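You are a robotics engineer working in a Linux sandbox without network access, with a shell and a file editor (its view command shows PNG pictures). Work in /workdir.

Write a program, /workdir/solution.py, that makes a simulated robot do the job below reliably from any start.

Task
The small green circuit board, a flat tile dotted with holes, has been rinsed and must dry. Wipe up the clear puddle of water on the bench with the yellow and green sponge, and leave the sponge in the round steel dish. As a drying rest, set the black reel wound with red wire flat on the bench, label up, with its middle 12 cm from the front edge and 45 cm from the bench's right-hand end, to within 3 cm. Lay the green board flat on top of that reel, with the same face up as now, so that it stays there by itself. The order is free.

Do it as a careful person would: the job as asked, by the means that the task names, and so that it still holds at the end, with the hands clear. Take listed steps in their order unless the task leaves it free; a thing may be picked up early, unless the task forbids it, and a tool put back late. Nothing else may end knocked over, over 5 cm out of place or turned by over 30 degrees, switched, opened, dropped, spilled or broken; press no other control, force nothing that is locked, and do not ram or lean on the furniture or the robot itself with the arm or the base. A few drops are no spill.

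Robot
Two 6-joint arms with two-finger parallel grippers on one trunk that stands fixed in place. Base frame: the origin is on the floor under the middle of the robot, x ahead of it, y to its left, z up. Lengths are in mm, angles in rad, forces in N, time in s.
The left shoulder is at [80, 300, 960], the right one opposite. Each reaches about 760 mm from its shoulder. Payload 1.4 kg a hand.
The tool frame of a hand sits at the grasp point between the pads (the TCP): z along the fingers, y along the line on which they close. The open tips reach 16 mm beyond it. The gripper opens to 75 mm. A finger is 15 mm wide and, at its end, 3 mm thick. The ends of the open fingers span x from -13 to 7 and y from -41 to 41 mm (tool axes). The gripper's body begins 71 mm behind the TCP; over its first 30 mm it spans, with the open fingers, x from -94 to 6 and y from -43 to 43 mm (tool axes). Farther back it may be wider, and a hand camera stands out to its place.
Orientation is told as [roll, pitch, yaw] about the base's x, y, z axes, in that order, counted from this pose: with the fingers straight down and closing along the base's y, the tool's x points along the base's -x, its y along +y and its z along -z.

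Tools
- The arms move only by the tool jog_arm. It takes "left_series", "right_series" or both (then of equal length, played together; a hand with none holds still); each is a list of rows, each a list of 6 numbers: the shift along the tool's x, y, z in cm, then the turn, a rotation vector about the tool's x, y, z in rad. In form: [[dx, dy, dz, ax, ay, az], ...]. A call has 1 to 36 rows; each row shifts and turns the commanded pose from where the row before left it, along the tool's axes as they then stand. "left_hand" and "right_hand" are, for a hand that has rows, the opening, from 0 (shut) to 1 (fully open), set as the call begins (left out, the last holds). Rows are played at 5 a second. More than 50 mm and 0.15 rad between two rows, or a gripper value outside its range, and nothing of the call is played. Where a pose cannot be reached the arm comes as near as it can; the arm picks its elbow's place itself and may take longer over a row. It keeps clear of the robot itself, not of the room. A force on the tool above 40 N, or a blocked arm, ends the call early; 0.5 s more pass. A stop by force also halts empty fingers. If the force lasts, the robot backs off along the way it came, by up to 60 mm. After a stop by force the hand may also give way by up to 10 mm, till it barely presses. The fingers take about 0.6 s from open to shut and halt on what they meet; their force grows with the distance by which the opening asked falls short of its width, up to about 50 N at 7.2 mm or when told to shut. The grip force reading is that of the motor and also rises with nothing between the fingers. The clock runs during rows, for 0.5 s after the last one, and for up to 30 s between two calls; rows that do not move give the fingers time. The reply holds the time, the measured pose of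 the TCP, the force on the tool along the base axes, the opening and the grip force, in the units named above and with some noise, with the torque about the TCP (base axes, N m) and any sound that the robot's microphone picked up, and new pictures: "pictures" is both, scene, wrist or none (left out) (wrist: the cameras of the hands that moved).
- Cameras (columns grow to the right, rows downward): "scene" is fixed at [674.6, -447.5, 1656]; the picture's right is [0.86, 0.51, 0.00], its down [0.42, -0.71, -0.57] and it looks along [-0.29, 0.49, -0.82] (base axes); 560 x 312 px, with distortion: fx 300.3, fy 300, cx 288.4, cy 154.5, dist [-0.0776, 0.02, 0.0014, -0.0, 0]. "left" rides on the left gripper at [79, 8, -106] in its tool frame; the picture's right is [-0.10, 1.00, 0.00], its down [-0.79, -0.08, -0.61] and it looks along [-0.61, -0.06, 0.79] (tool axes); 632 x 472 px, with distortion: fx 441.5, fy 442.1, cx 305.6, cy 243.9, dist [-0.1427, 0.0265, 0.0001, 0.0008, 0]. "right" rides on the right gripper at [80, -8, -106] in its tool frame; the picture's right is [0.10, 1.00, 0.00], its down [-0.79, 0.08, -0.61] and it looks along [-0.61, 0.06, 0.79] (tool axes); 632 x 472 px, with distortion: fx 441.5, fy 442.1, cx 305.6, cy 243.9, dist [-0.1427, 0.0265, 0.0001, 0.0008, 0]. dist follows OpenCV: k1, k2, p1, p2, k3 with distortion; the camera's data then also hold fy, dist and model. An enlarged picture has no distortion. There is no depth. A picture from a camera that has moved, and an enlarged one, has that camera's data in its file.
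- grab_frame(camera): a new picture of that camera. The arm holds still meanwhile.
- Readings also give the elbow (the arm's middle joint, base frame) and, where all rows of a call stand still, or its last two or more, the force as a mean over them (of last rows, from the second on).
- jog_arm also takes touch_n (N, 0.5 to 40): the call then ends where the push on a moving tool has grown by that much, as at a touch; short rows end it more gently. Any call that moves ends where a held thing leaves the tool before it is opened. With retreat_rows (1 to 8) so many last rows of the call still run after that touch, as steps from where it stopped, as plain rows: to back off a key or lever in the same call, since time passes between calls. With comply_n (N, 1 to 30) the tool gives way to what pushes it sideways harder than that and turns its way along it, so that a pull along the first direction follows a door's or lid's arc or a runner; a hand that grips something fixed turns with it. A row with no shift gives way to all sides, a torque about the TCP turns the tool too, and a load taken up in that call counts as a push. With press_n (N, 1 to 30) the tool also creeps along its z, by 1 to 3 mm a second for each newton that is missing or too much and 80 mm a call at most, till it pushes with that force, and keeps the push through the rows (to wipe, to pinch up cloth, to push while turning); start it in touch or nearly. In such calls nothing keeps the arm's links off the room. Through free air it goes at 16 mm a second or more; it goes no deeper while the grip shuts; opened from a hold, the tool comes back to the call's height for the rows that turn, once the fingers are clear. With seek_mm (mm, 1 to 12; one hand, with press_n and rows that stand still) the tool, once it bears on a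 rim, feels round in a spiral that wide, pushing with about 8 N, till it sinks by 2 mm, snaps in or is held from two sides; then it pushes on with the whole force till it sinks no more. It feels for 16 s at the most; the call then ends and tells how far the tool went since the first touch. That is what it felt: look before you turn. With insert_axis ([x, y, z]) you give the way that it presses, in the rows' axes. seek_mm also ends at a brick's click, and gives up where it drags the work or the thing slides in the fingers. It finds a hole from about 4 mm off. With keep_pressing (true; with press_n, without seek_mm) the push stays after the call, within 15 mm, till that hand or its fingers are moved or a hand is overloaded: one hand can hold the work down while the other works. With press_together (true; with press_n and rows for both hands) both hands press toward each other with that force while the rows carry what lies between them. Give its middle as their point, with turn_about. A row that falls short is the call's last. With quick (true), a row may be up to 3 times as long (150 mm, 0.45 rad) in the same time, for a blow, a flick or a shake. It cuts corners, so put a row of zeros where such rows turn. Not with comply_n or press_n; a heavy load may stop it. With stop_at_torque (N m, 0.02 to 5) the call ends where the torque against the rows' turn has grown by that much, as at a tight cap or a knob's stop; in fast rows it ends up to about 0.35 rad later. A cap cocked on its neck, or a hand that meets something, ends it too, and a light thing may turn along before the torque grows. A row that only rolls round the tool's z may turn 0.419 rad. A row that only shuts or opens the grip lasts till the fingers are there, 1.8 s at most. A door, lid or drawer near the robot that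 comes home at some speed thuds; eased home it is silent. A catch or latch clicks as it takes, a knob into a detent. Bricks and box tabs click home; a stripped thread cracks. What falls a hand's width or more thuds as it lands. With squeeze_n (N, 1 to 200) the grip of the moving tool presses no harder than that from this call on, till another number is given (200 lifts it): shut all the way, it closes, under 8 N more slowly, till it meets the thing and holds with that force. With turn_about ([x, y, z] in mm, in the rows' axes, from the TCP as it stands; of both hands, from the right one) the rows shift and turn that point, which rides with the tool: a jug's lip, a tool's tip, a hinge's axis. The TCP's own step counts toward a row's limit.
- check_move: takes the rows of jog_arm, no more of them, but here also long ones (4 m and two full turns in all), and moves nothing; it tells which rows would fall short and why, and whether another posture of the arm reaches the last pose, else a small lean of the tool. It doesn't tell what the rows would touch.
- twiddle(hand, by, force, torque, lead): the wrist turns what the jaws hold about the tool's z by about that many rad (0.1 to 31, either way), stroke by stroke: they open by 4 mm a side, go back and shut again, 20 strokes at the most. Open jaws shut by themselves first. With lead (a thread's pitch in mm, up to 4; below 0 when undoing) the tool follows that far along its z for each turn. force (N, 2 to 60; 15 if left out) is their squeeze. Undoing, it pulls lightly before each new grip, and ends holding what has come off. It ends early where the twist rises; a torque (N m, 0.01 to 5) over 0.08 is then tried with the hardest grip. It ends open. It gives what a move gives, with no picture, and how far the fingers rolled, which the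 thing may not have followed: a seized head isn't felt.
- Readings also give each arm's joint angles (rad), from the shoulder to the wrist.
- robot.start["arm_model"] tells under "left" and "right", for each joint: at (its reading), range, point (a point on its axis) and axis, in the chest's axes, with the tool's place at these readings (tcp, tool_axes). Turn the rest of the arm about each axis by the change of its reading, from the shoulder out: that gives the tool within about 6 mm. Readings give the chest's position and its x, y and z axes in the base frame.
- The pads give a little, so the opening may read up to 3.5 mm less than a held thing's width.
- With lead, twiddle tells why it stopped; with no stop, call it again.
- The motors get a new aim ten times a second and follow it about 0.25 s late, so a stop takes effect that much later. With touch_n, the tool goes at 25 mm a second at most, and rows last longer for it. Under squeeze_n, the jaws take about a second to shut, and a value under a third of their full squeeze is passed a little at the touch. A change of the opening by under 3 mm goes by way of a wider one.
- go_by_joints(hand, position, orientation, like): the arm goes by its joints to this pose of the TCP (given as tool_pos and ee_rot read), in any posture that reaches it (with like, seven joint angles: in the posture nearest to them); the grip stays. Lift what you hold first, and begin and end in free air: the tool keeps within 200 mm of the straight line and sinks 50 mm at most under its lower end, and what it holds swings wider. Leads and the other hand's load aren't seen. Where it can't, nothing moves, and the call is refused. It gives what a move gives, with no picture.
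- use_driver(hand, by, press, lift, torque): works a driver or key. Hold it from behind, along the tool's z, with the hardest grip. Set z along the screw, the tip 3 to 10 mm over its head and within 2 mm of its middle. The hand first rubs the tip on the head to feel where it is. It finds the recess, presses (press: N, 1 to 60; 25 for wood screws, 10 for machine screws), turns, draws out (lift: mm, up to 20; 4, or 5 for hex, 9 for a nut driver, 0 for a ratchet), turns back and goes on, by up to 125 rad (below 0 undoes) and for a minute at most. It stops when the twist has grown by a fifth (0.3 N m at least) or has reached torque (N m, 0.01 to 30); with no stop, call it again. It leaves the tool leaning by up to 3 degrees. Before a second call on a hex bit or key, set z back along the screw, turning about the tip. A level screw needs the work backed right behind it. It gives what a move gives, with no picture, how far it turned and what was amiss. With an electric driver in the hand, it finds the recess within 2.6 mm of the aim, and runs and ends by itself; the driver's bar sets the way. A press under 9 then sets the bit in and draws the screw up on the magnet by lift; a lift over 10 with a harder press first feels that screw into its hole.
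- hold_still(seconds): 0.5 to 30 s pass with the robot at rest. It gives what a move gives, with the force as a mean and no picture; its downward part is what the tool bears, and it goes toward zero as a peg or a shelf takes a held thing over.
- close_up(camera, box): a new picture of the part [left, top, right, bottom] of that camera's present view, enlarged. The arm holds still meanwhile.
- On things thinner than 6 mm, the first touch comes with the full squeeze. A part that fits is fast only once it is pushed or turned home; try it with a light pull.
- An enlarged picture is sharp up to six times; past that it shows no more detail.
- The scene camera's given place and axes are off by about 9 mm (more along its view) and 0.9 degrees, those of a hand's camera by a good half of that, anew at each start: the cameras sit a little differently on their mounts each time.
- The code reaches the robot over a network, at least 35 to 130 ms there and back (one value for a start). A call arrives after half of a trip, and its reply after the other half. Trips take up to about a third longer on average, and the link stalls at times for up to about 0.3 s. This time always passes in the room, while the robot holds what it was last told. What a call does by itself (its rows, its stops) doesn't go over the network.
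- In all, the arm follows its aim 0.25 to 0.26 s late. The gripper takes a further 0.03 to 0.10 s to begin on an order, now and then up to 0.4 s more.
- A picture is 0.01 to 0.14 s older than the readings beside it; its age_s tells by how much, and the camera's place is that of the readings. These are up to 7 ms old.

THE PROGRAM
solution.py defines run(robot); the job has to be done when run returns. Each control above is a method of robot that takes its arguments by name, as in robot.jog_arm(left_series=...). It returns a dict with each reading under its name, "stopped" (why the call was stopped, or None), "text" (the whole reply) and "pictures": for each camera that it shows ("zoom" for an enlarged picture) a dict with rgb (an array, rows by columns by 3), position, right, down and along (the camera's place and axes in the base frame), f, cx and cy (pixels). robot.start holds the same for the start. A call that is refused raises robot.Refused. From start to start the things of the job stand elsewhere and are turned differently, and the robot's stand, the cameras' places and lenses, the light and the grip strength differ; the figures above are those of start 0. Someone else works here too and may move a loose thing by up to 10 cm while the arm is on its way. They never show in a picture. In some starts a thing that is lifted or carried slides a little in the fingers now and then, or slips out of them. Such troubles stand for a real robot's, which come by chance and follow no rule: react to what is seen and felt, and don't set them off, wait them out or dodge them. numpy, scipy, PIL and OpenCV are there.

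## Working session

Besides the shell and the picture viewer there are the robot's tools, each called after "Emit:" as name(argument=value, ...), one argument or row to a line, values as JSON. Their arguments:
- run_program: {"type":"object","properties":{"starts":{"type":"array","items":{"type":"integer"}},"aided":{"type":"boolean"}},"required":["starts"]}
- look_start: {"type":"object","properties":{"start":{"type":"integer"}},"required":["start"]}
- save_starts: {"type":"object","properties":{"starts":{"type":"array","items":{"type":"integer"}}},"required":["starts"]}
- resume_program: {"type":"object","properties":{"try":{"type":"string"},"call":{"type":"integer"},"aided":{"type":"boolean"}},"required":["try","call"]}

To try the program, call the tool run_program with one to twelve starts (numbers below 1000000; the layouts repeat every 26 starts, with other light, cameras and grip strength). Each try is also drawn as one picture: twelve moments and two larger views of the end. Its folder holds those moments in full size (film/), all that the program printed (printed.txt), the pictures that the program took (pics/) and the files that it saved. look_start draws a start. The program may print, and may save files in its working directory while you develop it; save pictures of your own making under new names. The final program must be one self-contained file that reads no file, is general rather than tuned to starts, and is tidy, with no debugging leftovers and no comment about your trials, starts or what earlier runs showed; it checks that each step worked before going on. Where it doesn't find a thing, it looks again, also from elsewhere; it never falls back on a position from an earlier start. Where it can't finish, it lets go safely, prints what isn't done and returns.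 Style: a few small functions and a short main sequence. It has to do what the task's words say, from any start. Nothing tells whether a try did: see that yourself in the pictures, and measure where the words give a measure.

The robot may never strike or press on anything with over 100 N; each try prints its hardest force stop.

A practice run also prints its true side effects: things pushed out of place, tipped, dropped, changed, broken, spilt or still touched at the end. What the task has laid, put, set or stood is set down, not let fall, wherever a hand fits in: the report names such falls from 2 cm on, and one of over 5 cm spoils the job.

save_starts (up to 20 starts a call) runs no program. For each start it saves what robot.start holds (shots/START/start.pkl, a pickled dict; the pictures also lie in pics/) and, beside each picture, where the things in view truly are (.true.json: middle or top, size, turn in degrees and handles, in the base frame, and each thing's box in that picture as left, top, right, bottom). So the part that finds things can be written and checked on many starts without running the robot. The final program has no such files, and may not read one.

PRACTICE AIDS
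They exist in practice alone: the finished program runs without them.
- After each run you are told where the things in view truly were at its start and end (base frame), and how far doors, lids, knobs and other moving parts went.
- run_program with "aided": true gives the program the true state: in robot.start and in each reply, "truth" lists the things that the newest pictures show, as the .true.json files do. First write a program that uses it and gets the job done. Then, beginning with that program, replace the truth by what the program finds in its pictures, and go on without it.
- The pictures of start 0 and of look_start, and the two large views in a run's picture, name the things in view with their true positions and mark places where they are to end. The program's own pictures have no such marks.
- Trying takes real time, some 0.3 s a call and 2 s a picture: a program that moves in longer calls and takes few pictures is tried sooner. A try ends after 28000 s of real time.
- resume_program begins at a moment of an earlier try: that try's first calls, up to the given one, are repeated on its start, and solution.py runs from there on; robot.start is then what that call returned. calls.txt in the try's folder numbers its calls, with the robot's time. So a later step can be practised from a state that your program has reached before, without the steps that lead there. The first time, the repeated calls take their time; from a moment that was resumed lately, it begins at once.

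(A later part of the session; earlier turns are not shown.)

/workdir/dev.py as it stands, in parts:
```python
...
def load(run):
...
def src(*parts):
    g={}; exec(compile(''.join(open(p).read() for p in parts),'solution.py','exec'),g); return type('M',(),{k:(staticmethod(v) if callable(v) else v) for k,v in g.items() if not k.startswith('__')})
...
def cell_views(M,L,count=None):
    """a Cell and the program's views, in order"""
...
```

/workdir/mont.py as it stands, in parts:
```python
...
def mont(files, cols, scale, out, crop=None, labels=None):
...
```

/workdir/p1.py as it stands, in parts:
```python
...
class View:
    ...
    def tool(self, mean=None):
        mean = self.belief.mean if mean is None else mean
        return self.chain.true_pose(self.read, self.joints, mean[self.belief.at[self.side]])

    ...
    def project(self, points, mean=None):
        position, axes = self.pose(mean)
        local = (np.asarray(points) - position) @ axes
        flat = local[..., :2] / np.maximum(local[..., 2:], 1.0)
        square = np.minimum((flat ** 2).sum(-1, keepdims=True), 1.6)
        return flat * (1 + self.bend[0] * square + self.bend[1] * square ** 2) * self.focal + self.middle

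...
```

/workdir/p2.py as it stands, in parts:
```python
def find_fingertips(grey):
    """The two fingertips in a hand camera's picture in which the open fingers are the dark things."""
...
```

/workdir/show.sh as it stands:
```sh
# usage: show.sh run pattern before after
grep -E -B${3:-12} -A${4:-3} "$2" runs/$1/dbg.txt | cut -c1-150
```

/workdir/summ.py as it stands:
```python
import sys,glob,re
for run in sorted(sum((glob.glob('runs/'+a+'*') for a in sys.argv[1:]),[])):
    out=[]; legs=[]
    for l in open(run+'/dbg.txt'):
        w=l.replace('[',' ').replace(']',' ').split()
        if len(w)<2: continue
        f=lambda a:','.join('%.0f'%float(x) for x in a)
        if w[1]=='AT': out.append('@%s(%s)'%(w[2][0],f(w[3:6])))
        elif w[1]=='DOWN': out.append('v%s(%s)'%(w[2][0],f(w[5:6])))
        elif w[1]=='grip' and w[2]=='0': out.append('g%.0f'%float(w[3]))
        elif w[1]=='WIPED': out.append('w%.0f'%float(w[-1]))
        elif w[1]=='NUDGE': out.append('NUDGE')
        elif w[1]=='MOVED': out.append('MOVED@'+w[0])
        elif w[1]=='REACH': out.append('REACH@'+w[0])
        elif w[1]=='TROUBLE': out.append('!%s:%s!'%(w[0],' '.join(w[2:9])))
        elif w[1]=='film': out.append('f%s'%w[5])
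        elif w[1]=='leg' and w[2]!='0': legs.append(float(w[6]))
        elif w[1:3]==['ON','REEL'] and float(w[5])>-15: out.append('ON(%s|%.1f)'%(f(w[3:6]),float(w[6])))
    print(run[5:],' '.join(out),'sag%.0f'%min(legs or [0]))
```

Emit:
run_program(
  starts=[104,105,107,108,109,110,111,113,114,115],
)

```text
start 104: the program ran to its end; ended at 251 s after 161 calls; force stops 1, the hardest at 40 N; side effects: none; picture: runs/014_start104/film.png
truly, at the start (base frame, mm): sponge middle [482.0, -38.0, 876.0]; steel parts dish middle [446.0, -239.0, 881.0], turned 70.0 degrees; red wire reel middle [480.0, 210.0, 875.0], turned -90.0 degrees; green practice board middle [520.0, 90.0, 864.0], turned -90.0 degrees; rechargeable aa cell middle [600.0, 200.0, 867.0], turned 8.0 degrees; rechargeable aa cell middle [615.0, 235.0, 867.0], turned -18.0 degrees; cell tester middle [630.0, 330.0, 880.0], turned -90.0 degrees; 680 ohm resistor strip middle [600.0, 430.0, 861.0], turned -73.0 degrees; rechargeable aa cell middle [595.0, 145.0, 867.0], turned 40.0 degrees; rechargeable aa cell middle [650.0, 160.0, 867.0], turned -65.0 degrees; insulating tape middle [680.0, 440.0, 869.0], turned -90.0 degrees; cross screwdriver middle [600.0, 0.0, 875.0], turned -85.0 degrees; scale power button middle [727.0, 170.0, 888.0], slid to -0.0 (shut 0.0, open 2.0); pliers middle [613.0, 578.0, 868.0], turned -80.0 degrees; scale tare button middle [727.0, 110.0, 888.0], slid to -0.0 (shut 0.0, open 2.0); cell charger middle [790.0, 330.0, 881.0], turned -90.0 degrees
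truly, at the end (base frame, mm): sponge middle [446.0, -236.0, 890.0]; steel parts dish middle [446.0, -239.0, 881.0], turned 70.0 degrees; red wire reel middle [419.0, 30.0, 875.0], turned -113.0 degrees; lab bench top top [450.0, 350.0, 860.0], turned -90.0 degrees; green practice board middle [419.0, 27.0, 887.0], turned -126.0 degrees; 680 ohm resistor strip middle [600.0, 430.0, 861.0], turned -73.0 degrees; rechargeable aa cell middle [600.0, 200.0, 867.0], turned 8.0 degrees; rechargeable aa cell middle [615.0, 235.0, 867.0], turned -18.0 degrees; cell tester middle [630.0, 330.0, 880.0], turned -90.0 degrees; rechargeable aa cell middle [595.0, 145.0, 867.0], turned 40.0 degrees; rechargeable aa cell middle [650.0, 160.0, 867.0], turned -65.0 degrees; cross screwdriver middle [600.0, 0.0, 875.0], turned -85.0 degrees; pliers middle [613.0, 578.0, 868.0], turned -80.0 degrees
truly, parts that move: scale power button slides from 0 (shut) to 2 (open) mm: -0 at the start, -0 to -0 on the way, -0 at the end; scale tare button slides from 0 (shut) to 2 (open) mm: -0 at the start, -0 to -0 on the way, -0 at the end; tester spring contact slides from 0 (shut) to 5 (open) mm: -0 at the start, -0 to -0 on the way, -0 at the end; cell test button slides from 0 (shut) to 2 (open) mm: -0 at the start, -0 to -0 on the way, -0 at the end; charger spring contact slides from 0 (shut) to 5 (open) mm: -0 at the start, -0 to -0 on the way, -0 at the end
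Trouble: stopped in row 1 (left hand): the force on the tool passed its limit at 40 N (the readings are from after the stop); the commanded pose is now the measured one

start 105: the program ran to its end; ended at 250 s after 163 calls; force stops 0; side effects: none; picture: runs/014_start105/film.png
truly, at the start (base frame, mm): sponge middle [495.0, -25.0, 876.0]; steel parts dish middle [581.0, -211.0, 881.0], turned -88.0 degrees; red wire reel middle [530.0, 210.0, 875.0], turned -90.0 degrees; lab bench top top [500.0, 350.0, 860.0], turned -90.0 degrees; green practice board middle [570.0, 90.0, 864.0], turned -90.0 degrees; rechargeable aa cell middle [650.0, 200.0, 867.0], turned 8.0 degrees; rechargeable aa cell middle [665.0, 235.0, 867.0], turned -18.0 degrees; cell tester middle [680.0, 330.0, 880.0], turned -90.0 degrees; rechargeable aa cell middle [645.0, 145.0, 867.0], turned 40.0 degrees; rechargeable aa cell middle [700.0, 160.0, 867.0], turned -65.0 degrees; cross screwdriver middle [650.0, 0.0, 875.0], turned -85.0 degrees; marker pen middle [715.0, 0.0, 869.0], turned -76.0 degrees; safety goggles middle [830.0, -100.0, 897.0], turned -90.0 degrees
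truly, at the end (base frame, mm): sponge middle [584.0, -213.0, 890.0]; steel parts dish middle [581.0, -211.0, 881.0], turned -88.0 degrees; red wire reel middle [476.0, 36.0, 875.0], turned -112.0 degrees; lab bench top top [500.0, 350.0, 860.0], turned -90.0 degrees; green practice board middle [477.0, 33.0, 887.0], turned -121.0 degrees; rechargeable aa cell middle [650.0, 200.0, 867.0], turned 8.0 degrees; rechargeable aa cell middle [665.0, 235.0, 867.0], turned -18.0 degrees; rechargeable aa cell middle [645.0, 145.0, 867.0], turned 40.0 degrees
truly, parts that move: cell test button slides from 0 (shut) to 2 (open) mm: -0 at the start, -0 to -0 on the way, -0 at the end; scale tare button slides from 0 (shut) to 2 (open) mm: -0 at the start, -0 to -0 on the way, -0 at the end; scale power button slides from 0 (shut) to 2 (open) mm: -0 at the start, -0 to -0 on the way, -0 at the end; tester spring contact slides from 0 (shut) to 5 (open) mm: -0 at the start, -0 to -0 on the way, -0 at the end

start 107: the program ran to its end; ended at 255 s after 163 calls; force stops 0; side effects: none; picture: runs/014_start107/film.png
truly, at the start (base frame, mm): sponge middle [476.0, 1.0, 876.0]; steel parts dish middle [480.0, -194.0, 881.0], turned -140.0 degrees; red wire reel middle [530.0, 260.0, 875.0], turned -90.0 degrees; lab bench top top [500.0, 400.0, 860.0], turned -90.0 degrees; green practice board middle [570.0, 140.0, 864.0], turned -90.0 degrees; rechargeable aa cell middle [650.0, 250.0, 867.0], turned 8.0 degrees; rechargeable aa cell middle [645.0, 195.0, 867.0], turned 40.0 degrees; rechargeable aa cell middle [665.0, 285.0, 867.0], turned -18.0 degrees; cell tester middle [680.0, 380.0, 880.0], turned -90.0 degrees; 680 ohm resistor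 strip middle [650.0, 480.0, 861.0], turned -73.0 degrees; rechargeable aa cell middle [700.0, 210.0, 867.0], turned -65.0 degrees; cross screwdriver middle [650.0, 50.0, 875.0], turned -85.0 degrees; insulating tape middle [730.0, 490.0, 869.0], turned -90.0 degrees; scale power button middle [777.0, 220.0, 888.0], slid to -0.0 (shut 0.0, open 2.0); scale tare button middle [777.0, 160.0, 888.0], slid to -0.0 (shut 0.0, open 2.0); marker pen middle [715.0, 50.0, 869.0], turned -76.0 degrees
truly, at the end (base frame, mm): sponge middle [482.0, -192.0, 890.0]; steel parts dish middle [480.0, -194.0, 881.0], turned -140.0 degrees; red wire reel middle [471.0, 76.0, 875.0], turned -114.0 degrees; lab bench top top [500.0, 400.0, 860.0], turned -90.0 degrees; green practice board middle [471.0, 73.0, 887.0], turned -118.0 degrees; rechargeable aa cell middle [650.0, 250.0, 867.0], turned 8.0 degrees; rechargeable aa cell middle [645.0, 195.0, 867.0], turned 40.0 degrees; rechargeable aa cell middle [665.0, 285.0, 867.0], turned -18.0 degrees; cell tester middle [680.0, 380.0, 880.0], turned -90.0 degrees; 680 ohm resistor strip middle [650.0, 480.0, 861.0], turned -73.0 degrees
truly, parts that move: scale power button slides from 0 (shut) to 2 (open) mm: -0 at the start, -0 to -0 on the way, -0 at the end; scale tare button slides from 0 (shut) to 2 (open) mm: -0 at the start, -0 to -0 on the way, -0 at the end; cell test button slides from 0 (shut) to 2 (open) mm: -0 at the start, -0 to -0 on the way, -0 at the end; tester spring contact slides from 0 (shut) to 5 (open) mm: -0 at the start, -0 to -0 on the way, -0 at the end

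start 108: the program ran to its end; ended at 247 s after 160 calls; force stops 0; side effects: none; picture: runs/014_start108/film.png
truly, at the start (base frame, mm): sponge middle [462.0, 3.0, 876.0]; steel parts dish middle [508.0, -225.0, 881.0], turned 86.0 degrees; red wire reel middle [530.0, 210.0, 875.0], turned -90.0 degrees; lab bench top top [500.0, 350.0, 860.0], turned -90.0 degrees; green practice board middle [570.0, 90.0, 864.0], turned -90.0 degrees; rechargeable aa cell middle [650.0, 200.0, 867.0], turned 8.0 degrees; rechargeable aa cell middle [665.0, 235.0, 867.0], turned -18.0 degrees; rechargeable aa cell middle [645.0, 145.0, 867.0], turned 40.0 degrees; rechargeable aa cell middle [700.0, 160.0, 867.0], turned -65.0 degrees; cross screwdriver middle [650.0, 0.0, 875.0], turned -85.0 degrees; marker pen middle [715.0, 0.0, 869.0], turned -76.0 degrees
truly, at the end (base frame, mm): sponge middle [510.0, -226.0, 890.0]; steel parts dish middle [508.0, -225.0, 881.0], turned 86.0 degrees; red wire reel middle [473.0, 28.0, 875.0], turned -108.0 degrees; lab bench top top [500.0, 350.0, 860.0], turned -90.0 degrees; green practice board middle [474.0, 26.0, 887.0], turned -122.0 degrees; rechargeable aa cell middle [650.0, 200.0, 867.0], turned 8.0 degrees; rechargeable aa cell middle [665.0, 235.0, 867.0], turned -18.0 degrees; rechargeable aa cell middle [645.0, 145.0, 867.0], turned 40.0 degrees
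truly, parts that move: scale tare button slides from 0 (shut) to 2 (open) mm: -0 at the start, -0 to -0 on the way, -0 at the end; scale power button slides from 0 (shut) to 2 (open) mm: -0 at the start, -0 to -0 on the way, -0 at the end; tester spring contact slides from 0 (shut) to 5 (open) mm: -0 at the start, -0 to -0 on the way, -0 at the end; cell test button slides from 0 (shut) to 2 (open) mm: -0 at the start, -0 to -0 on the way, -0 at the end; charger spring contact slides from 0 (shut) to 5 (open) mm: -0 at the start, -0 to -0 on the way, -0 at the end

start 109: the program ran to its end; ended at 242 s after 159 calls; force stops 0; side effects: none; picture: runs/014_start109/film.png
truly, at the start (base frame, mm): sponge middle [444.0, -23.0, 876.0]; steel parts dish middle [377.0, -190.0, 881.0], turned -67.0 degrees; red wire reel middle [480.0, 210.0, 875.0], turned -90.0 degrees; green practice board middle [520.0, 90.0, 864.0], turned -90.0 degrees; rechargeable aa cell middle [600.0, 200.0, 867.0], turned 8.0 degrees; rechargeable aa cell middle [615.0, 235.0, 867.0], turned -18.0 degrees; rechargeable aa cell middle [595.0, 145.0, 867.0], turned 40.0 degrees; rechargeable aa cell middle [650.0, 160.0, 867.0], turned -65.0 degrees; safety goggles middle [780.0, -100.0, 897.0], turned -90.0 degrees; cross screwdriver middle [600.0, 0.0, 875.0], turned -85.0 degrees; marker pen middle [665.0, 0.0, 869.0], turned -76.0 degrees; pliers middle [613.0, 578.0, 868.0], turned -80.0 degrees; bench scale middle [790.0, 140.0, 874.0], turned -90.0 degrees
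truly, at the end (base frame, mm): sponge middle [379.0, -189.0, 890.0]; steel parts dish middle [377.0, -190.0, 881.0], turned -67.0 degrees; red wire reel middle [421.0, 32.0, 875.0], turned -116.0 degrees; lab bench top top [450.0, 350.0, 860.0], turned -90.0 degrees; green practice board middle [424.0, 29.0, 887.0], turned -128.0 degrees; rechargeable aa cell middle [600.0, 200.0, 867.0], turned 8.0 degrees; rechargeable aa cell middle [595.0, 145.0, 867.0], turned 40.0 degrees; rechargeable aa cell middle [650.0, 160.0, 867.0], turned -65.0 degrees
truly, parts that move: cell test button slides from 0 (shut) to 2 (open) mm: -0 at the start, -0 to -0 on the way, -0 at the end; scale power button slides from 0 (shut) to 2 (open) mm: -0 at the start, -0 to -0 on the way, -0 at the end; tester spring contact slides from 0 (shut) to 5 (open) mm: -0 at the start, -0 to -0 on the way, -0 at the end; scale tare button slides from 0 (shut) to 2 (open) mm: -0 at the start, -0 to -0 on the way, -0 at the end

start 110: the program ran to its end; ended at 233 s after 156 calls; force stops 0; side effects: none; picture: runs/014_start110/film.png
truly, at the start (base frame, mm): sponge middle [373.0, -33.0, 876.0]; steel parts dish middle [432.0, -254.0, 881.0], turned 136.0 degrees; red wire reel middle [480.0, 210.0, 875.0], turned -90.0 degrees; green practice board middle [520.0, 90.0, 864.0], turned -90.0 degrees; rechargeable aa cell middle [600.0, 200.0, 867.0], turned 8.0 degrees; rechargeable aa cell middle [615.0, 235.0, 867.0], turned -18.0 degrees; cell tester middle [630.0, 330.0, 880.0], turned -90.0 degrees; 680 ohm resistor strip middle [600.0, 430.0, 861.0], turned -73.0 degrees; rechargeable aa cell middle [595.0, 145.0, 867.0], turned 40.0 degrees;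 rechargeable aa cell middle [650.0, 160.0, 867.0], turned -65.0 degrees; insulating tape middle [680.0, 440.0, 869.0], turned -90.0 degrees; cross screwdriver middle [600.0, 0.0, 875.0], turned -85.0 degrees; pliers middle [613.0, 578.0, 868.0], turned -80.0 degrees; marker pen middle [665.0, 0.0, 869.0], turned -76.0 degrees
truly, at the end (base frame, mm): sponge middle [432.0, -252.0, 890.0]; steel parts dish middle [432.0, -254.0, 881.0], turned 136.0 degrees; red wire reel middle [420.0, 36.0, 875.0], turned -115.0 degrees; lab bench top top [450.0, 350.0, 860.0], turned -90.0 degrees; green practice board middle [421.0, 33.0, 887.0], turned -126.0 degrees; 680 ohm resistor strip middle [600.0, 430.0, 861.0], turned -73.0 degrees; rechargeable aa cell middle [600.0, 200.0, 867.0], turned 8.0 degrees; rechargeable aa cell middle [615.0, 235.0, 867.0], turned -18.0 degrees; cell tester middle [630.0, 330.0, 880.0], turned -90.0 degrees; rechargeable aa cell middle [595.0, 145.0, 867.0], turned 40.0 degrees; rechargeable aa cell middle [650.0, 160.0, 867.0], turned -65.0 degrees; pliers middle [613.0, 578.0, 868.0], turned -80.0 degrees; insulating tape middle [680.0, 440.0, 869.0], turned -90.0 degrees; cross screwdriver middle [600.0, 0.0, 875.0], turned -85.0 degrees
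truly, parts that move: tester spring contact slides from 0 (shut) to 5 (open) mm: -0 at the start, -0 to -0 on the way, -0 at the end; cell test button slides from 0 (shut) to 2 (open) mm: -0 at the start, -0 to -0 on the way, -0 at the end; scale power button slides from 0 (shut) to 2 (open) mm: -0 at the start, -0 to -0 on the way, -0 at the end; scale tare button slides from 0 (shut) to 2 (open) mm: -0 at the start, -0 to -0 on the way, -0 at the end; charger spring contact slides from 0 (shut) to 5 (open) mm: -0 at the start, -0 to -0 on the way, -0 at the end

start 111: the program ran to its end; ended at 260 s after 168 calls; force stops 0; side effects: none; picture: runs/014_start111/film.png
truly, at the start (base frame, mm): sponge middle [509.0, -53.0, 876.0]; steel parts dish middle [416.0, -234.0, 881.0], turned 130.0 degrees; red wire reel middle [480.0, 210.0, 875.0], turned -90.0 degrees; green practice board middle [520.0, 90.0, 864.0], turned -90.0 degrees; rechargeable aa cell middle [600.0, 200.0, 867.0], turned 8.0 degrees; rechargeable aa cell middle [615.0, 235.0, 867.0], turned -18.0 degrees; cell tester middle [630.0, 330.0, 880.0], turned -90.0 degrees; 680 ohm resistor strip middle [600.0, 430.0, 861.0], turned -73.0 degrees; rechargeable aa cell middle [595.0, 145.0, 867.0], turned 40.0 degrees; rechargeable aa cell middle [650.0, 160.0, 867.0], turned -65.0 degrees; insulating tape middle [680.0, 440.0, 869.0], turned -90.0 degrees; safety goggles middle [780.0, -100.0, 897.0], turned -90.0 degrees; cross screwdriver middle [600.0, 0.0, 875.0], turned -85.0 degrees; marker pen middle [665.0, 0.0, 869.0], turned -76.0 degrees; scale power button middle [727.0, 170.0, 888.0], slid to -0.0 (shut 0.0, open 2.0); pliers middle [613.0, 578.0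, 868.0], turned -80.0 degrees
truly, at the end (base frame, mm): sponge middle [419.0, -238.0, 890.0]; steel parts dish middle [415.0, -234.0, 881.0], turned 130.0 degrees; red wire reel middle [422.0, 26.0, 875.0], turned -112.0 degrees; lab bench top top [450.0, 350.0, 860.0], turned -90.0 degrees; green practice board middle [423.0, 23.0, 887.0], turned -126.0 degrees; 680 ohm resistor strip middle [600.0, 430.0, 861.0], turned -73.0 degrees; rechargeable aa cell middle [600.0, 200.0, 867.0], turned 8.0 degrees; rechargeable aa cell middle [615.0, 235.0, 867.0], turned -18.0 degrees; cell tester middle [630.0, 330.0, 880.0], turned -90.0 degrees; rechargeable aa cell middle [595.0, 145.0, 867.0], turned 40.0 degrees; rechargeable aa cell middle [650.0, 160.0, 867.0], turned -65.0 degrees; insulating tape middle [680.0, 440.0, 869.0], turned -90.0 degrees; pliers middle [613.0, 578.0, 868.0], turned -80.0 degrees
truly, parts that move: scale power button slides from 0 (shut) to 2 (open) mm: -0 at the start, -0 to -0 on the way, -0 at the end; tester spring contact slides from 0 (shut) to 5 (open) mm: -0 at the start, -0 to -0 on the way, -0 at the end; scale tare button slides from 0 (shut) to 2 (open) mm: -0 at the start, -0 to -0 on the way, -0 at the end; cell test button slides from 0 (shut) to 2 (open) mm: -0 at the start, -0 to -0 on the way, -0 at the end; charger spring contact slides from 0 (shut) to 5 (open) mm: -0 at the start, -0 to -0 on the way, -0 at the end

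start 113: the program ran to its end; ended at 241 s after 158 calls; force stops 0; side effects: none; picture: runs/014_start113/film.png
truly, at the start (base frame, mm): sponge middle [437.0, -12.0, 876.0]; steel parts dish middle [448.0, -247.0, 881.0], turned 42.0 degrees; red wire reel middle [480.0, 210.0, 875.0], turned -90.0 degrees; green practice board middle [520.0, 90.0, 864.0], turned -90.0 degrees; rechargeable aa cell middle [600.0, 200.0, 867.0], turned 8.0 degrees; rechargeable aa cell middle [615.0, 235.0, 867.0], turned -18.0 degrees; cell tester middle [630.0, 330.0, 880.0], turned -90.0 degrees; 680 ohm resistor strip middle [600.0, 430.0, 861.0], turned -73.0 degrees; rechargeable aa cell middle [595.0, 145.0, 867.0], turned 40.0 degrees; rechargeable aa cell middle [650.0, 160.0, 867.0], turned -65.0 degrees; insulating tape middle [680.0, 440.0, 869.0], turned -90.0 degrees; cross screwdriver middle [600.0, 0.0, 875.0], turned -85.0 degrees; scale power button middle [727.0, 170.0, 888.0], slid to -0.0 (shut 0.0, open 2.0); pliers middle [613.0, 578.0, 868.0], turned -80.0 degrees; scale tare button middle [727.0, 110.0, 888.0], slid to -0.0 (shut 0.0, open 2.0); cell charger middle [790.0, 330.0, 881.0], turned -90.0 degrees
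truly, at the end (base frame, mm): sponge middle [450.0, -247.0, 890.0]; steel parts dish middle [448.0, -247.0, 881.0], turned 42.0 degrees; red wire reel middle [419.0, 34.0, 875.0], turned -115.0 degrees; lab bench top top [450.0, 350.0, 860.0], turned -90.0 degrees; green practice board middle [421.0, 31.0, 887.0], turned -126.0 degrees; 680 ohm resistor strip middle [600.0, 430.0, 861.0], turned -73.0 degrees; rechargeable aa cell middle [600.0, 200.0, 867.0], turned 8.0 degrees; rechargeable aa cell middle [615.0, 235.0, 867.0], turned -18.0 degrees; cell tester middle [630.0, 330.0, 880.0], turned -90.0 degrees; rechargeable aa cell middle [595.0, 145.0, 867.0], turned 40.0 degrees; rechargeable aa cell middle [650.0, 160.0, 867.0], turned -65.0 degrees; insulating tape middle [680.0, 440.0, 869.0], turned -90.0 degrees; pliers middle [613.0, 578.0, 868.0], turned -80.0 degrees; cross screwdriver middle [600.0, 0.0, 875.0], turned -85.0 degrees
truly, parts that move: scale power button slides from 0 (shut) to 2 (open) mm: -0 at the start, -0 to -0 on the way, -0 at the end; scale tare button slides from 0 (shut) to 2 (open) mm: -0 at the start, -0 to -0 on the way, -0 at the end; cell test button slides from 0 (shut) to 2 (open) mm: -0 at the start, -0 to -0 on the way, -0 at the end; tester spring contact slides from 0 (shut) to 5 (open) mm: -0 at the start, -0 to -0 on the way, -0 at the end; charger spring contact slides from 0 (shut) to 5 (open) mm: -0 at the start, -0 to -0 on the way, -0 at the end

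start 114: the program ran to its end; ended at 35 s after 28 calls; force stops 0; side effects: sponge was laid on the spill, not wiped over it; picture: runs/014_start114/film.png
truly, at the start (base frame, mm): sponge middle [398.0, -81.0, 876.0]; steel parts dish middle [468.0, -251.0, 881.0], turned 140.0 degrees; red wire reel middle [480.0, 210.0, 875.0], turned -90.0 degrees; lab bench top top [450.0, 350.0, 860.0], turned -90.0 degrees; green practice board middle [520.0, 90.0, 864.0], turned -90.0 degrees; rechargeable aa cell middle [600.0, 200.0, 867.0], turned 8.0 degrees; rechargeable aa cell middle [615.0, 235.0, 867.0], turned -18.0 degrees; cell tester middle [630.0, 330.0, 880.0], turned -90.0 degrees; 680 ohm resistor strip middle [600.0, 430.0, 861.0], turned -73.0 degrees; rechargeable aa cell middle [595.0, 145.0, 867.0], turned 40.0 degrees; cross screwdriver middle [600.0, 0.0, 875.0], turned -85.0 degrees; pliers middle [613.0, 578.0, 868.0], turned -80.0 degrees
truly, at the end (base frame, mm): sponge middle [398.0, -81.0, 876.0]; steel parts dish middle [468.0, -251.0, 881.0], turned 140.0 degrees; red wire reel middle [480.0, 210.0, 875.0], turned -90.0 degrees; lab bench top top [450.0, 350.0, 860.0], turned -90.0 degrees; green practice board middle [520.0, 90.0, 864.0], turned -90.0 degrees; 680 ohm resistor strip middle [600.0, 430.0, 861.0], turned -73.0 degrees; rechargeable aa cell middle [600.0, 200.0, 867.0], turned 8.0 degrees; cell tester middle [630.0, 330.0, 880.0], turned -90.0 degrees; rechargeable aa cell middle [615.0, 235.0, 867.0], turned -18.0 degrees; rechargeable aa cell middle [595.0, 145.0, 867.0], turned 40.0 degrees; rechargeable aa cell middle [650.0, 160.0, 867.0], turned -65.0 degrees; pliers middle [613.0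, 578.0, 868.0], turned -80.0 degrees
truly, parts that move: tester spring contact slides from 0 (shut) to 5 (open) mm: -0 at the start, -0 to -0 on the way, -0 at the end; cell test button slides from 0 (shut) to 2 (open) mm: -0 at the start, -0 to -0 on the way, -0 at the end; scale power button slides from 0 (shut) to 2 (open) mm: -0 at the start, -0 to -0 on the way, -0 at the end; scale tare button slides from 0 (shut) to 2 (open) mm: -0 at the start, -0 to -0 on the way, -0 at the end
Trouble: the left camera does not show its fingertips
Trouble: the left camera does not show its fingertips
Trouble: the left camera does not show its fingertips
Not done: wiping up and leaving the sponge in the dish
Not done: setting the reel in its place
Not done: laying the board on the reel

start 115: the program ran to its end; ended at 247 s after 164 calls; force stops 0; side effects: none; picture: runs/014_start115/film.png
truly, at the start (base frame, mm): sponge middle [478.0, -78.0, 876.0]; steel parts dish middle [486.0, -291.0, 881.0], turned -138.0 degrees; red wire reel middle [530.0, 160.0, 875.0], turned -90.0 degrees; lab bench top top [500.0, 300.0, 860.0], turned -90.0 degrees; green practice board middle [570.0, 40.0, 864.0], turned -90.0 degrees; pliers middle [663.0, 528.0, 868.0], turned -80.0 degrees
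truly, at the end (base frame, mm): sponge middle [485.0, -290.0, 890.0]; steel parts dish middle [486.0, -291.0, 881.0], turned -138.0 degrees; red wire reel middle [468.0, -19.0, 875.0], turned -112.0 degrees; lab bench top top [500.0, 300.0, 860.0], turned -90.0 degrees; green practice board middle [469.0, -23.0, 887.0], turned -128.0 degrees; rechargeable aa cell middle [650.0, 150.0, 867.0], turned 8.0 degrees
truly, parts that move: cell test button slides from 0 (shut) to 2 (open) mm: -0 at the start, -0 to -0 on the way, -0 at the end; scale power button slides from 0 (shut) to 2 (open) mm: -0 at the start, -0 to -0 on the way, -0 at the end; scale tare button slides from 0 (shut) to 2 (open) mm: -0 at the start, -0 to -0 on the way, -0 at the end; tester spring contact slides from 0 (shut) to 5 (open) mm: -0 at the start, -0 to -0 on the way, -0 at the end
```

```bash
cd /workdir; python summ.py 014; ls runs/014_start114/pics | head -20; cat dev.py mont.py; sh show.sh 014_start104 TROUBLE 12 6
```

```text
014_start104 @s(-1,1,-1) g52 w41 w41 f0.005 vs(1) @r(2,-0,1) g54 vr(9) !113:stopped in row 1 (left hand): the! @b(1,-0,1) g69 vb(-0) ON(-1,-2,-0|5.8) sag-10
014_start105 @s(1,0,2) g50 w44 w44 f-0.001 vs(4) @r(-0,0,1) g54 vr(2) @b(-0,-0,1) g69 vb(-0) ON(1,-3,-2|5.5) sag-9
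014_start107 @s(-1,-1,-1) g52 w48 w45 f0.001 vs(2) @r(1,0,2) g54 vr(2) @b(-1,0,1) g70 vb(-1) ON(-0,-3,-2|5.6) sag-12
014_start108 @s(1,1,-1) g51 w44 w44 f-0.006 vs(0) @r(0,1,1) g54 vr(3) @b(1,0,1) g69 vb(-0) ON(1,-1,-1|5.9) sag-14
014_start109 @s(0,-0,1) g52 w49 w49 f0.002 vs(0) @r(-1,-0,2) g53 vr(4) @b(1,0,1) g69 vb(1) ON(3,-2,0|5.7) sag-2
014_start110 @s(1,-0,-1) g52 w42 w42 f-0.005 vs(1) @r(2,0,1) g54 vr(4) @b(-0,-0,1) g69 vb(1) ON(1,-3,-0|5.4) sag-11
014_start111 @s(0,-1,-1) g50 w45 w45 f0.004 vs(2) @r(1,0,1) g54 vr(6) @b(0,0,2) g69 vb(-0) ON(1,-1,-1|5.4) sag-9
014_start113 @s(0,1,-2) g53 w49 w49 f0.004 vs(0) @r(1,-0,1) g54 vr(2) @b(-2,1,1) g69 vb(0) ON(0,-2,-2|5.6) sag-10
014_start114 !11:the left camera does not show its! !19:the left camera does not show its! !27:the left camera does not show its! sag0
014_start115 @s(1,0,-1) g54 w45 w42 f0.001 vs(1) @r(0,0,1) g54 vr(4) @b(-0,0,1) g69 vb(-1) ON(-0,-4,-2|6.4) sag-12
000_left.json
000_left.png
000_right.json
000_right.png
000_scene.json
000_scene.png
003_left.json
003_left.png
008_left.json
008_left.png
011_left.json
011_left.png
013_left.json
013_left.png
016_left.json
016_left.png
018_left.json
018_left.png
020_left.json
020_left.png
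import pickle, glob, builtins, numpy as np, cv2, os
from mont import mont
np.set_printoptions(linewidth=200,suppress=True)
builtins.dbg=lambda *a: None
def load(run):
    L=pickle.load(open(f'runs/{run}/log.pkl','rb'))
    nums=sorted({f.split('/')[-1].split('_')[0] for f in glob.glob(f'runs/{run}/pics/*.png')},key=int)
    it=iter(nums)
    for name,k,r in L:
        if r['pictures']:
            n=next(it)
            for c,p in r['pictures'].items():
                p['file']=f'runs/{run}/pics/{n}_{c}.png'; p['rgb']=cv2.imread(p['file'])[...,::-1].copy()
    return L
def src(*parts):
    g={}; exec(compile(''.join(open(p).read() for p in parts),'solution.py','exec'),g); return type('M',(),{k:(staticmethod(v) if callable(v) else v) for k,v in g.items() if not k.startswith('__')})
def views(M,L):
    B=M.Belief(); ch={h:M.Chain(L[0][2],h) for h in ('left','right')}; V=[]; last=L[0][2]
    for i,(name,k,r) in enumerate(L):
        if 'left_tool_pos' in r: last=r
        for c,p in r['pictures'].items():
            cam=k['camera'] if c=='zoom' else c
            v=M.View(p,cam,last,B,ch.get(cam)); v.i=i; v.zoom=c=='zoom'; v.file=p['file']; V.append(v)
    return B,V

class Fake:
    class Refused(Exception): pass
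    def __init__(s, start): s.start=start
def cell_views(M,L,count=None):
    """a Cell and the program's views, in order"""
    cell=M.Cell(Fake(L[0][2])); V=[]; last=L[0][2]
    for i,(name,k,r) in enumerate(L):
        if name!='grab_frame': last=r; continue
        side=k['camera']; arm=getattr(cell,side)
        v=M.View(r['pictures'][side],side,last,cell.belief,arm.chain); v.i=i; v.file=r['pictures'][side]['file']; V.append(v)
        if count and len(V)>=count: break
    return cell,V
def true_things(start):
    from top import truth
    T=truth(start%26); 
    return {k:np.array(T[n]['centre']) for k,n in dict(board='green practice board',reel='red wire reel',sponge='sponge',dish='steel parts dish').items()}
import sys, cv2, numpy as np
def mont(files, cols, scale, out, crop=None, labels=None):
    ims=[]
    for i,f in enumerate(files):
        im=cv2.imread(f) if isinstance(f,str) else f
        if crop: im=im[crop[1]:crop[3],crop[0]:crop[2]]
        im=cv2.resize(im,None,fx=scale,fy=scale,interpolation=cv2.INTER_CUBIC if scale>1 else cv2.INTER_AREA)
        cv2.putText(im,str(labels[i]) if labels is not None else (f[-30:] if isinstance(f,str) else str(i)),(4,16),0,0.5,(0,255,255),1)
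        ims.append(im)
    h=max(i.shape[0] for i in ims); w=max(i.shape[1] for i in ims)
    rows=(len(ims)+cols-1)//cols
    M=np.zeros((rows*h,cols*w,3),np.uint8)
    for k,im in enumerate(ims):
        M[k//cols*h:k//cols*h+im.shape[0],k%cols*w:k%cols*w+im.shape[1]]=im
    cv2.imwrite(out,M)
102    leg 1 24 [ 1.1 -1.3  2.2]
103    leg 2 24 [-0.1  1.8  5. ]
104    leg 3 24 [ 0.7 -0.8  1.4]
105    leg 4 24 [ 0.3  2.3 -0. ]
106    settle [-1.3  0.9  0.8] [ 0.2  0.5 -0. ] [-1.9  3.5 -0.9]
107    settle [-0.3 -1.4  0.7] [-0.1 -0.  -0.1] [-2.5  1.4  0.2]
108    settle [ 0.3 -1.3  0.8] [-0.2 -0.1 -0.1] [-0.3 -0.2  0.5]
109    settle [ 0.2 -1.2 -1. ] [-0.2 -0.1 -0.1] [ 0.5 -1.2  1.1]
110    settle [ 1.7 -2.3 11.6] [-0.5 -0.6 -0. ] [-0.3  0.1  5.2]
111    settle [ 2.4 -1.7 10.8] [-0.8 -0.9  0. ] [ 2.8 -2.1  9.4]
112    settle [ 2.6 -1.8 10.1] [-0.8 -0.9  0. ] [ 0.4  0.3 12.5]
112 DOWN reel [ 2.6 -1.8  9.1] [ 0.4  0.3 12.5]
113 TROUBLE stopped in row 1 (left hand): the force on the tool passed its limit at 40 N (the readings are from after the stop); the commanded pose is
117 sponge right share 1.00 strain 0.0 vis 90 rms 0.09 [ 447.252 -240.745  871.34     0.146   -0.011    0.004    0.001]
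117 spot sponge [ 447.46 -241.48  871.31    0.14   -0.01    0.      0.  ]
117 dish right [ 447.5 -242.5  902. ] 0.88
117 IN DISH [-0.03901947  1.0217956  11.30571774]
120 reel left share 1.00 strain 0.2 vis 90 rms 0.10 [424.658  22.083 860.005  -0.65   -0.      0.      0.   ]
120 spot reel [424.66  22.08 860.    -0.65  -0.     0.     0.  ]
```

```bash
cd /workdir && cat > t10.py <<'E'
from dev import *
M=src('p1.py','p2.py','p3.py','p4.py')
L=load('014_start114'); cell,V=cell_views(M,L,4)
greys=[v.rgb.mean(2)/np.percentile(v.rgb.mean(2),75) for v in V]
g=np.max(greys,0); tips=M.find_fingertips(g); print(tips)
tcp,axes=V[0].tool(); print(V[0].project(M.TIP*[[1,-1,1],[1,1,1]]@axes.T+tcp))
im=np.clip(g*180,0,255).astype(np.uint8); im=cv2.cvtColor(im,cv2.COLOR_GRAY2BGR)
for t in tips: cv2.circle(im,tuple(int(x) for x in t),5,(0,0,255),1)
mont([v.file for v in V]+[im],3,0.7,'v/a.png')
E
python t10.py; python - <<'E'
import pickle
L=pickle.load(open('/workdir/runs/014_start104/log.pkl','rb'))
for i in range(110,116):
    n,k,r=L[i]; print(i,n,{a:(b if a[-6:]!='series' else len(b)) for a,b in k.items()},r.get('left_tool_pos'),r.get('left_force'),r.get('left_gripper_width'),r.get('stopped'))
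E
```

```text
[[192.05970149 194.8358209 ]
 [ 12.23529412  46.82352941]]
[[185.03183455 208.35561301]
 [424.0323641  188.36814084]]
110 jog_arm {'left_series': 4} [426.7, 21.4, 886.5] [-0.3, 0.1, 5.2] 53.8 None
111 jog_arm {'left_series': 3} [427.4, 22.0, 885.7] [2.8, -2.1, 9.4] 53.8 None
112 jog_arm {'left_series': 3} [427.6, 21.9, 884.9] [0.4, 0.3, 12.5] 53.8 None
113 jog_arm {'left_series': 7, 'squeeze_n': 15, 'left_hand': 1.0} [426.5, 22.3, 879.0] [0.0, 0.3, 0.8] 74.9 stopped in row 1 (left hand): the force on the tool passed its limit at 40 N (the readings are from after the stop); the commanded pose is now the measured one
114 jog_arm {'left_series': 7} [420.3, 27.0, 941.6] [4.6, -2.9, -1.3] 74.9 None
115 jog_arm {'left_series': 15} [268.7, 324.5, 997.3] [3.2, -1.0, 1.8] 74.9 None
```

View /workdir/v/a.png

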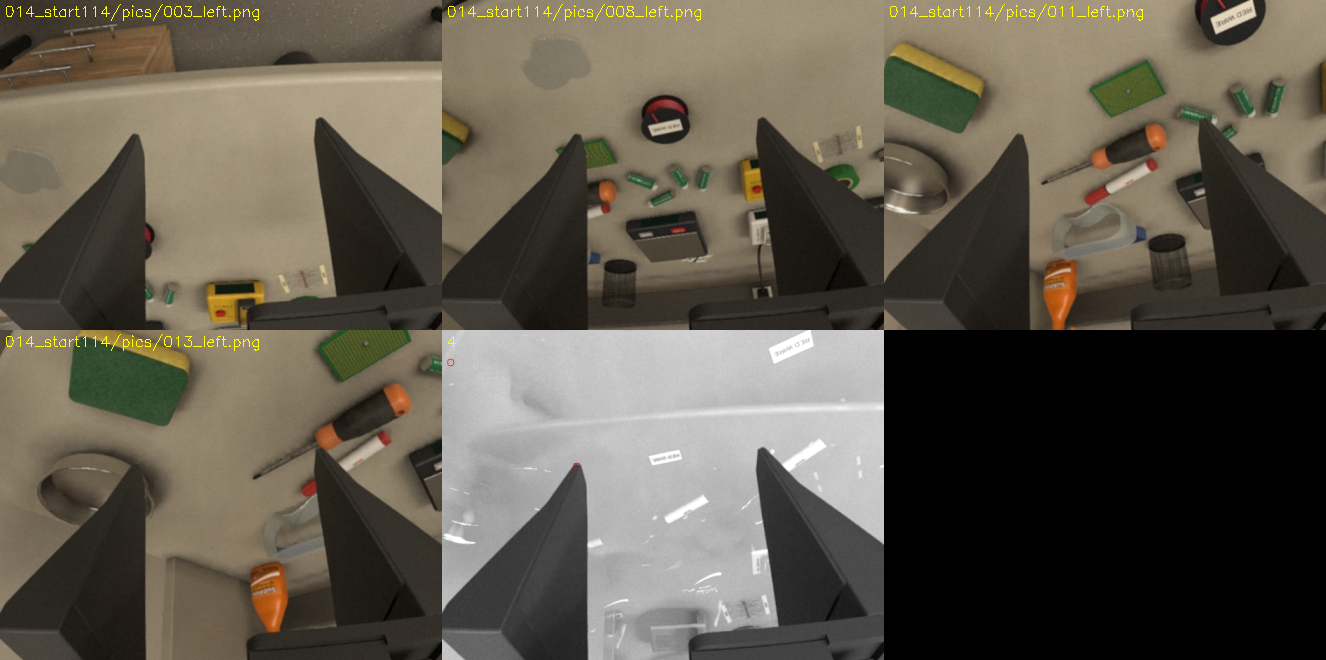

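```bash
cd /workdir && cat > t11.py <<'E'
import glob
for run in sorted(glob.glob('runs/01[1-4]_*')):
    rows=[l.replace('[',' ').replace(']',' ').split() for l in open(run+'/dbg.txt')]
    rows=[w for w in rows if len(w)>2]
    for i in range(1,len(rows)-1):
        a,b=rows[i-1],rows[i]
        if a[1]=='settle' and b[1]=='settle' and float(a[4])>4 and float(b[4])>0.75*float(a[4]):
            j=i
            while rows[j][1]=='settle': j+=1
            print(run[5:],b[0],[r[4] for r in rows[i-1:j]],'F',[r[10] for r in rows[i-1:j]],rows[j][1:3])
E
python t11.py | awk '{print}' | head -70
```

```text
011_start53 72 ['4.1', '3.5', '3.1'] F ['5.1', '5.', '4.4'] ['DOWN', 'sponge']
011_start53 100 ['4.2', '4.1', '4.1'] F ['4.', '5.1', '3.5'] ['DOWN', 'reel']
011_start53 101 ['4.1', '4.1'] F ['5.1', '3.5'] ['DOWN', 'reel']
011_start55 150 ['5.2', '4.7', '3.9'] F ['4.8', '6.8', '6.'] ['DOWN', 'board']
011_start55 151 ['4.7', '3.9'] F ['6.8', '6.'] ['DOWN', 'board']
011_start56 39 ['6.4', '4.9', '-3.3', '-2.9'] F ['0.2', '2.1', '-0.4', '0.7'] ['AT', 'sponge']
011_start56 97 ['4.2', '3.8', '3.4'] F ['3.2', '3.8', '3.8'] ['DOWN', 'reel']
011_start58 32 ['4.1', '3.1', '-1.6'] F ['1.3', '0.6', '-1.4'] ['sponge', 'right']
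011_start58 104 ['5.4', '5.', '4.7'] F ['2.6', '5.9', '7.5'] ['DOWN', 'reel']
011_start58 105 ['5.', '4.7'] F ['5.9', '7.5'] ['DOWN', 'reel']
011_start60 37 ['5.1', '4.6'] F ['1.2', '2.9'] ['grip', '75.0']
011_start60 63 ['12.9', '11.7'] F ['7.8', '6.'] ['WIPED', '-4.9']
011_start60 70 ['9.8', '8.1'] F ['6.9', '8.3'] ['WIPED', '27.']
011_start60 85 ['13.2', '10.8'] F ['8.9', '10.4'] ['WIPED', '-4.9']
011_start60 92 ['10.8', '9.5'] F ['8.3', '8.4'] ['WIPED', '14.5']
011_start60 107 ['13.2', '11.4'] F ['8.8', '10.7'] ['WIPED', '-3.5']
011_start60 133 ['16.3', '12.4', '10.9'] F ['4.4', '6.8', '6.8'] ['DOWN', 'sponge']
011_start60 134 ['12.4', '10.9'] F ['6.8', '6.8'] ['DOWN', 'sponge']
011_start60 260 ['5.8', '4.8'] F ['0.1', '3.2'] ['AT', 'board']
011_start61 53 ['4.9', '4.6'] F ['-1.7', '0.'] ['WIPED', '23.2']
011_start61 125 ['5.', '4.4'] F ['2.6', '3.1'] ['AT', 'board']
011_start61 146 ['7.3', '6.5'] F ['2.8', '0.4'] ['AT', 'board']
011_start62 52 ['6.7', '5.8', '0.6'] F ['-0.5', '0.7', '-1.5'] ['WIPED', '26.5']
011_start63 114 ['4.2', '4.', '3.7'] F ['5.1', '5.6', '6.4'] ['DOWN', 'reel']
011_start63 176 ['6.9', '6.8', '5.8'] F ['5.9', '5.9', '2.5'] ['DOWN', 'reel']
011_start63 177 ['6.8', '5.8'] F ['5.9', '2.5'] ['DOWN', 'reel']
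011_start63 210 ['5.', '5.2', '5.4'] F ['2.', '-2.8', '-0.2'] ['DOWN', 'board']
011_start63 211 ['5.2', '5.4'] F ['-2.8', '-0.2'] ['DOWN', 'board']
011_start64 141 ['8.', '6.3', '-3.6', '-2.9', '5.3', '1.7', '1.5'] F ['2.6', '2.2', '0.5', '-0.4', '1.7', '3.4', '1.9'] ['DOWN', 'board']
011_start64 212 ['4.6', '4.4', '4.4'] F ['1.2', '-0.3', '2.'] ['DOWN', 'board']
011_start64 213 ['4.4', '4.4'] F ['-0.3', '2.'] ['DOWN', 'board']
011_start65 97 ['6.7', '5.9', '5.5'] F ['2.9', '3.7', '2.7'] ['DOWN', 'reel']
011_start65 98 ['5.9', '5.5'] F ['3.7', '2.7'] ['DOWN', 'reel']
011_start65 121 ['6.6', '6.'] F ['2.1', '1.9'] ['AT', 'board']
011_start65 156 ['8.8', '8.3', '8.'] F ['4.4', '7.5', '7.6'] ['DOWN', 'board']
011_start65 157 ['8.3', '8.'] F ['7.5', '7.6'] ['DOWN', 'board']
011_start65 217 ['4.6', '4.2', '4.'] F ['4.4', '5.3', '5.1'] ['DOWN', 'board']
011_start65 218 ['4.2', '4.'] F ['5.3', '5.1'] ['DOWN', 'board']
012_start60 128 ['4.9', '4.6'] F ['3.6', '3.2'] ['DOWN', 'reel']
012_start64 55 ['4.3', '3.8', '7.5', '1.8'] F ['-1.2', '-0.3', '1.9', '2.4'] ['WIPED', '23.7']
012_start65 103 ['4.3', '3.8', '3.1', '0.9'] F ['1.5', '0.5', '0.2', '-0.2'] ['AT', 'reel']
012_start65 132 ['5.5', '4.6', '1.9', '1.'] F ['0.3', '-0.4', '0.7', '0.5'] ['AT', 'reel']
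012_start65 192 ['4.5', '4.1', '0.7'] F ['0.2', '0.5', '-0.3'] ['AT', 'board']
012_start66 122 ['4.9', '4.6', '4.7'] F ['2.8', '5.6', '5.6'] ['DOWN', 'reel']
012_start66 123 ['4.6', '4.7'] F ['5.6', '5.6'] ['DOWN', 'reel']
012_start66 156 ['4.3', '3.3', '3.3', '-0.6', '1.9', '1.4', '1.4'] F ['-1.2', '-0.8', '1.1', '-0.6', '1.4', '2.8', '1.5'] ['DOWN', 'board']
012_start67 115 ['4.4', '4.3', '4.'] F ['1.6', '6.', '7.8'] ['DOWN', 'reel']
012_start67 116 ['4.3', '4.'] F ['6.', '7.8'] ['DOWN', 'reel']
012_start67 139 ['5.4', '7.5', '1.7', '0.3'] F ['-1.6', '0.5', '2.2', '0.9'] ['AT', 'board']
012_start68 111 ['6.8', '6.2', '5.8'] F ['3.2', '5.5', '3.8'] ['DOWN', 'reel']
012_start68 112 ['6.2', '5.8'] F ['5.5', '3.8'] ['DOWN', 'reel']
012_start69 108 ['4.7', '4.7', '4.4'] F ['5.1', '6.2', '5.5'] ['DOWN', 'reel']
012_start69 109 ['4.7', '4.4'] F ['6.2', '5.5'] ['DOWN', 'reel']
013_start100 35 ['5.7', '5.8'] F ['2.', '4.4'] ['grip', '75.0']
013_start100 55 ['4.3', '4.1'] F ['-1.2', '0.1'] ['leg', '1']
013_start100 108 ['7.8', '6.6', '1.2', '2.2', '1.8', '1.8', '1.8'] F ['-1.1', '-2.1', '-0.6', '5.2', '4.3', '1.5', '4.5'] ['AT', 'reel']
013_start100 126 ['6.4', '6.1', '5.6'] F ['3.2', '3.7', '-0.9'] ['DOWN', 'reel']
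013_start100 127 ['6.1', '5.6'] F ['3.7', '-0.9'] ['DOWN', 'reel']
013_start71 113 ['6.5', '6.2', '5.7'] F ['0.8', '4.5', '2.7'] ['DOWN', 'reel']
013_start71 114 ['6.2', '5.7'] F ['4.5', '2.7'] ['DOWN', 'reel']
013_start72 120 ['5.7', '5.', '4.8'] F ['0.1', '0.3', '2.8'] ['DOWN', 'reel']
013_start72 121 ['5.', '4.8'] F ['0.3', '2.8'] ['DOWN', 'reel']
013_start73 111 ['4.2', '4.1', '3.8'] F ['3.9', '4.9', '7.3'] ['DOWN', 'reel']
013_start73 112 ['4.1', '3.8'] F ['4.9', '7.3'] ['DOWN', 'reel']
013_start73 134 ['5.9', '6.1', '0.7'] F ['1.8', '-1.', '-1.6'] ['AT', 'board']
013_start76 35 ['4.4', '3.8'] F ['2.5', '4.6'] ['grip', '75.0']
013_start76 127 ['10.9', '10.3', '9.9'] F ['4.7', '7.5', '7.5'] ['DOWN', 'reel']
013_start76 128 ['10.3', '9.9'] F ['7.5', '7.5'] ['DOWN', 'reel']
013_start80 99 ['6.2', '4.9'] F ['4.4', '5.3'] ['DOWN', 'sponge']
014_start104 111 ['11.6', '10.8', '10.1'] F ['5.2', '9.4', '12.5'] ['DOWN', 'reel']
```

```bash
cd /workdir && cat > t12.py <<'E'
from dev import *
import sys
M=src('p1.py','p2.py','p3.py','p4.py')
G={}
for run in sorted(glob.glob('runs/0*')):
    run=run[5:]
    if int(run[:3])<9 or not os.path.exists(f'runs/{run}/log.pkl'): continue
    L=load(run); cell,V=cell_views(M,L,8)
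    for side in ('left','right'):
        vs=[v for v in V if v.side==side][:4]
        if len(vs)==4: G[run.split('_')[1],side]=np.max([v.rgb.mean(2)/np.percentile(v.rgb.mean(2),75) for v in vs],0)
pickle.dump(G,open('greys.pkl','wb'))
for k,g in G.items(): print(k,M.find_fingertips(g).round().ravel(),end='; ')
E
python t12.py
```

```text
('start0', 'left') [175. 229. 401. 211.]; ('start0', 'right') [172. 190. 401. 210.]; ('start52', 'left') [182. 208. 428. 187.]; ('start52', 'right') [172. 182. 416. 203.]; ('start54', 'left') [204. 213. 445. 192.]; ('start54', 'right') [158. 187. 398. 208.]; ('start59', 'left') [174. 212. 411. 194.]; ('start59', 'right') [188. 178. 442. 198.]; ('start74', 'left') [200. 205. 441. 187.]; ('start74', 'right') [190. 175. 416. 196.]; ('start53', 'left') [191. 223. 413. 204.]; ('start53', 'right') [186. 192. 424. 212.]; ('start55', 'left') [197. 202. 434. 182.]; ('start55', 'right') [189. 179. 429. 202.]; ('start56', 'left') [178. 201. 425. 180.]; ('start56', 'right') [198. 198. 446. 219.]; ('start57', 'left') [191. 216. 438. 197.]; ('start57', 'right') [186. 208. 420. 227.]; ('start58', 'left') [169. 195. 419. 171.]; ('start58', 'right') [199. 205. 434. 225.]; ('start60', 'left') [168. 209. 410. 186.]; ('start60', 'right') [191. 200. 419. 218.]; ('start61', 'left') [169. 199. 400. 179.]; ('start61', 'right') [166. 173. 429. 196.]; ('start62', 'left') [202. 223. 441. 203.]; ('start62', 'right') [193. 188. 425. 208.]; ('start63', 'left') [189. 224. 434. 203.]; ('start63', 'right') [193. 175. 428. 194.]; ('start64', 'left') [179. 212. 416. 193.]; ('start64', 'right') [178. 209. 425. 229.]; ('start65', 'left') [181. 225. 413. 207.]; ('start65', 'right') [179. 196. 422. 216.]; ('start66', 'left') [194. 205. 440. 186.]; ('start66', 'right') [178.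 184. 427. 207.]; ('start67', 'left') [183. 226. 423. 207.]; ('start67', 'right') [195. 189. 439. 213.]; ('start68', 'left') [178. 199. 413. 179.]; ('start68', 'right') [187. 186. 424. 205.]; ('start69', 'left') [177. 215. 409. 195.]; ('start69', 'right') [193. 182. 421. 200.]; ('start100', 'left') [188. 212. 432. 195.]; ('start100', 'right') [194. 197. 431. 217.]; ('start70', 'left') [206. 198. 451. 176.]; ('start70', 'right') [191. 199. 414. 218.]; ('start71', 'left') [175. 207. 418. 187.]; ('start71', 'right') [175. 199. 420. 219.]; ('start72', 'left') [177. 207. 435. 184.]; ('start72', 'right') [189. 190. 429. 210.]; ('start73', 'left') [171. 212. 417. 191.]; ('start73', 'right') [178. 177. 425. 200.]; ('start75', 'left') [151. 214. 408. 194.]; ('start75', 'right') [185. 181. 425. 201.]; ('start76', 'left') [184. 218. 431. 197.]; ('start76', 'right') [194. 210. 422. 228.]; ('start77', 'left') [195. 207. 418. 188.]; ('start77', 'right') [176. 186. 417. 208.]; ('start80', 'left') [181. 212. 433. 191.]; ('start80', 'right') [156. 191. 414. 210.]; ('start104', 'left') [186. 220. 417. 200.]; ('start104', 'right') [197. 204. 434. 224.]; ('start105', 'left') [193. 219. 445. 198.]; ('start105', 'right') [177. 200. 418. 219.]; ('start107', 'left') [179. 193. 418. 175.]; ('start107', 'right') [192. 185. 424. 207.]; ('start108', 'left') [187. 204. 442. 181.]; ('start108', 'right') [181. 185. 420. 206.]; ('start109', 'left') [186. 215. 416. 195.]; ('start109', 'right') [196. 191. 433. 210.]; ('start110', 'left') [204. 222. 436. 203.]; ('start110', 'right') [179. 182. 418. 202.]; ('start111', 'left') [163. 202. 412. 182.]; ('start111', 'right') [199. 205. 429. 223.]; ('start113', 'left') [208. 222. 430. 206.]; ('start113', 'right') [173. 208. 420. 229.]; ('start114', 'left') [192.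 195.  12.  47.]; ('start115', 'left') [186. 220. 424. 202.]; ('start115', 'right') [175. 186. 435. 211.]; 
```

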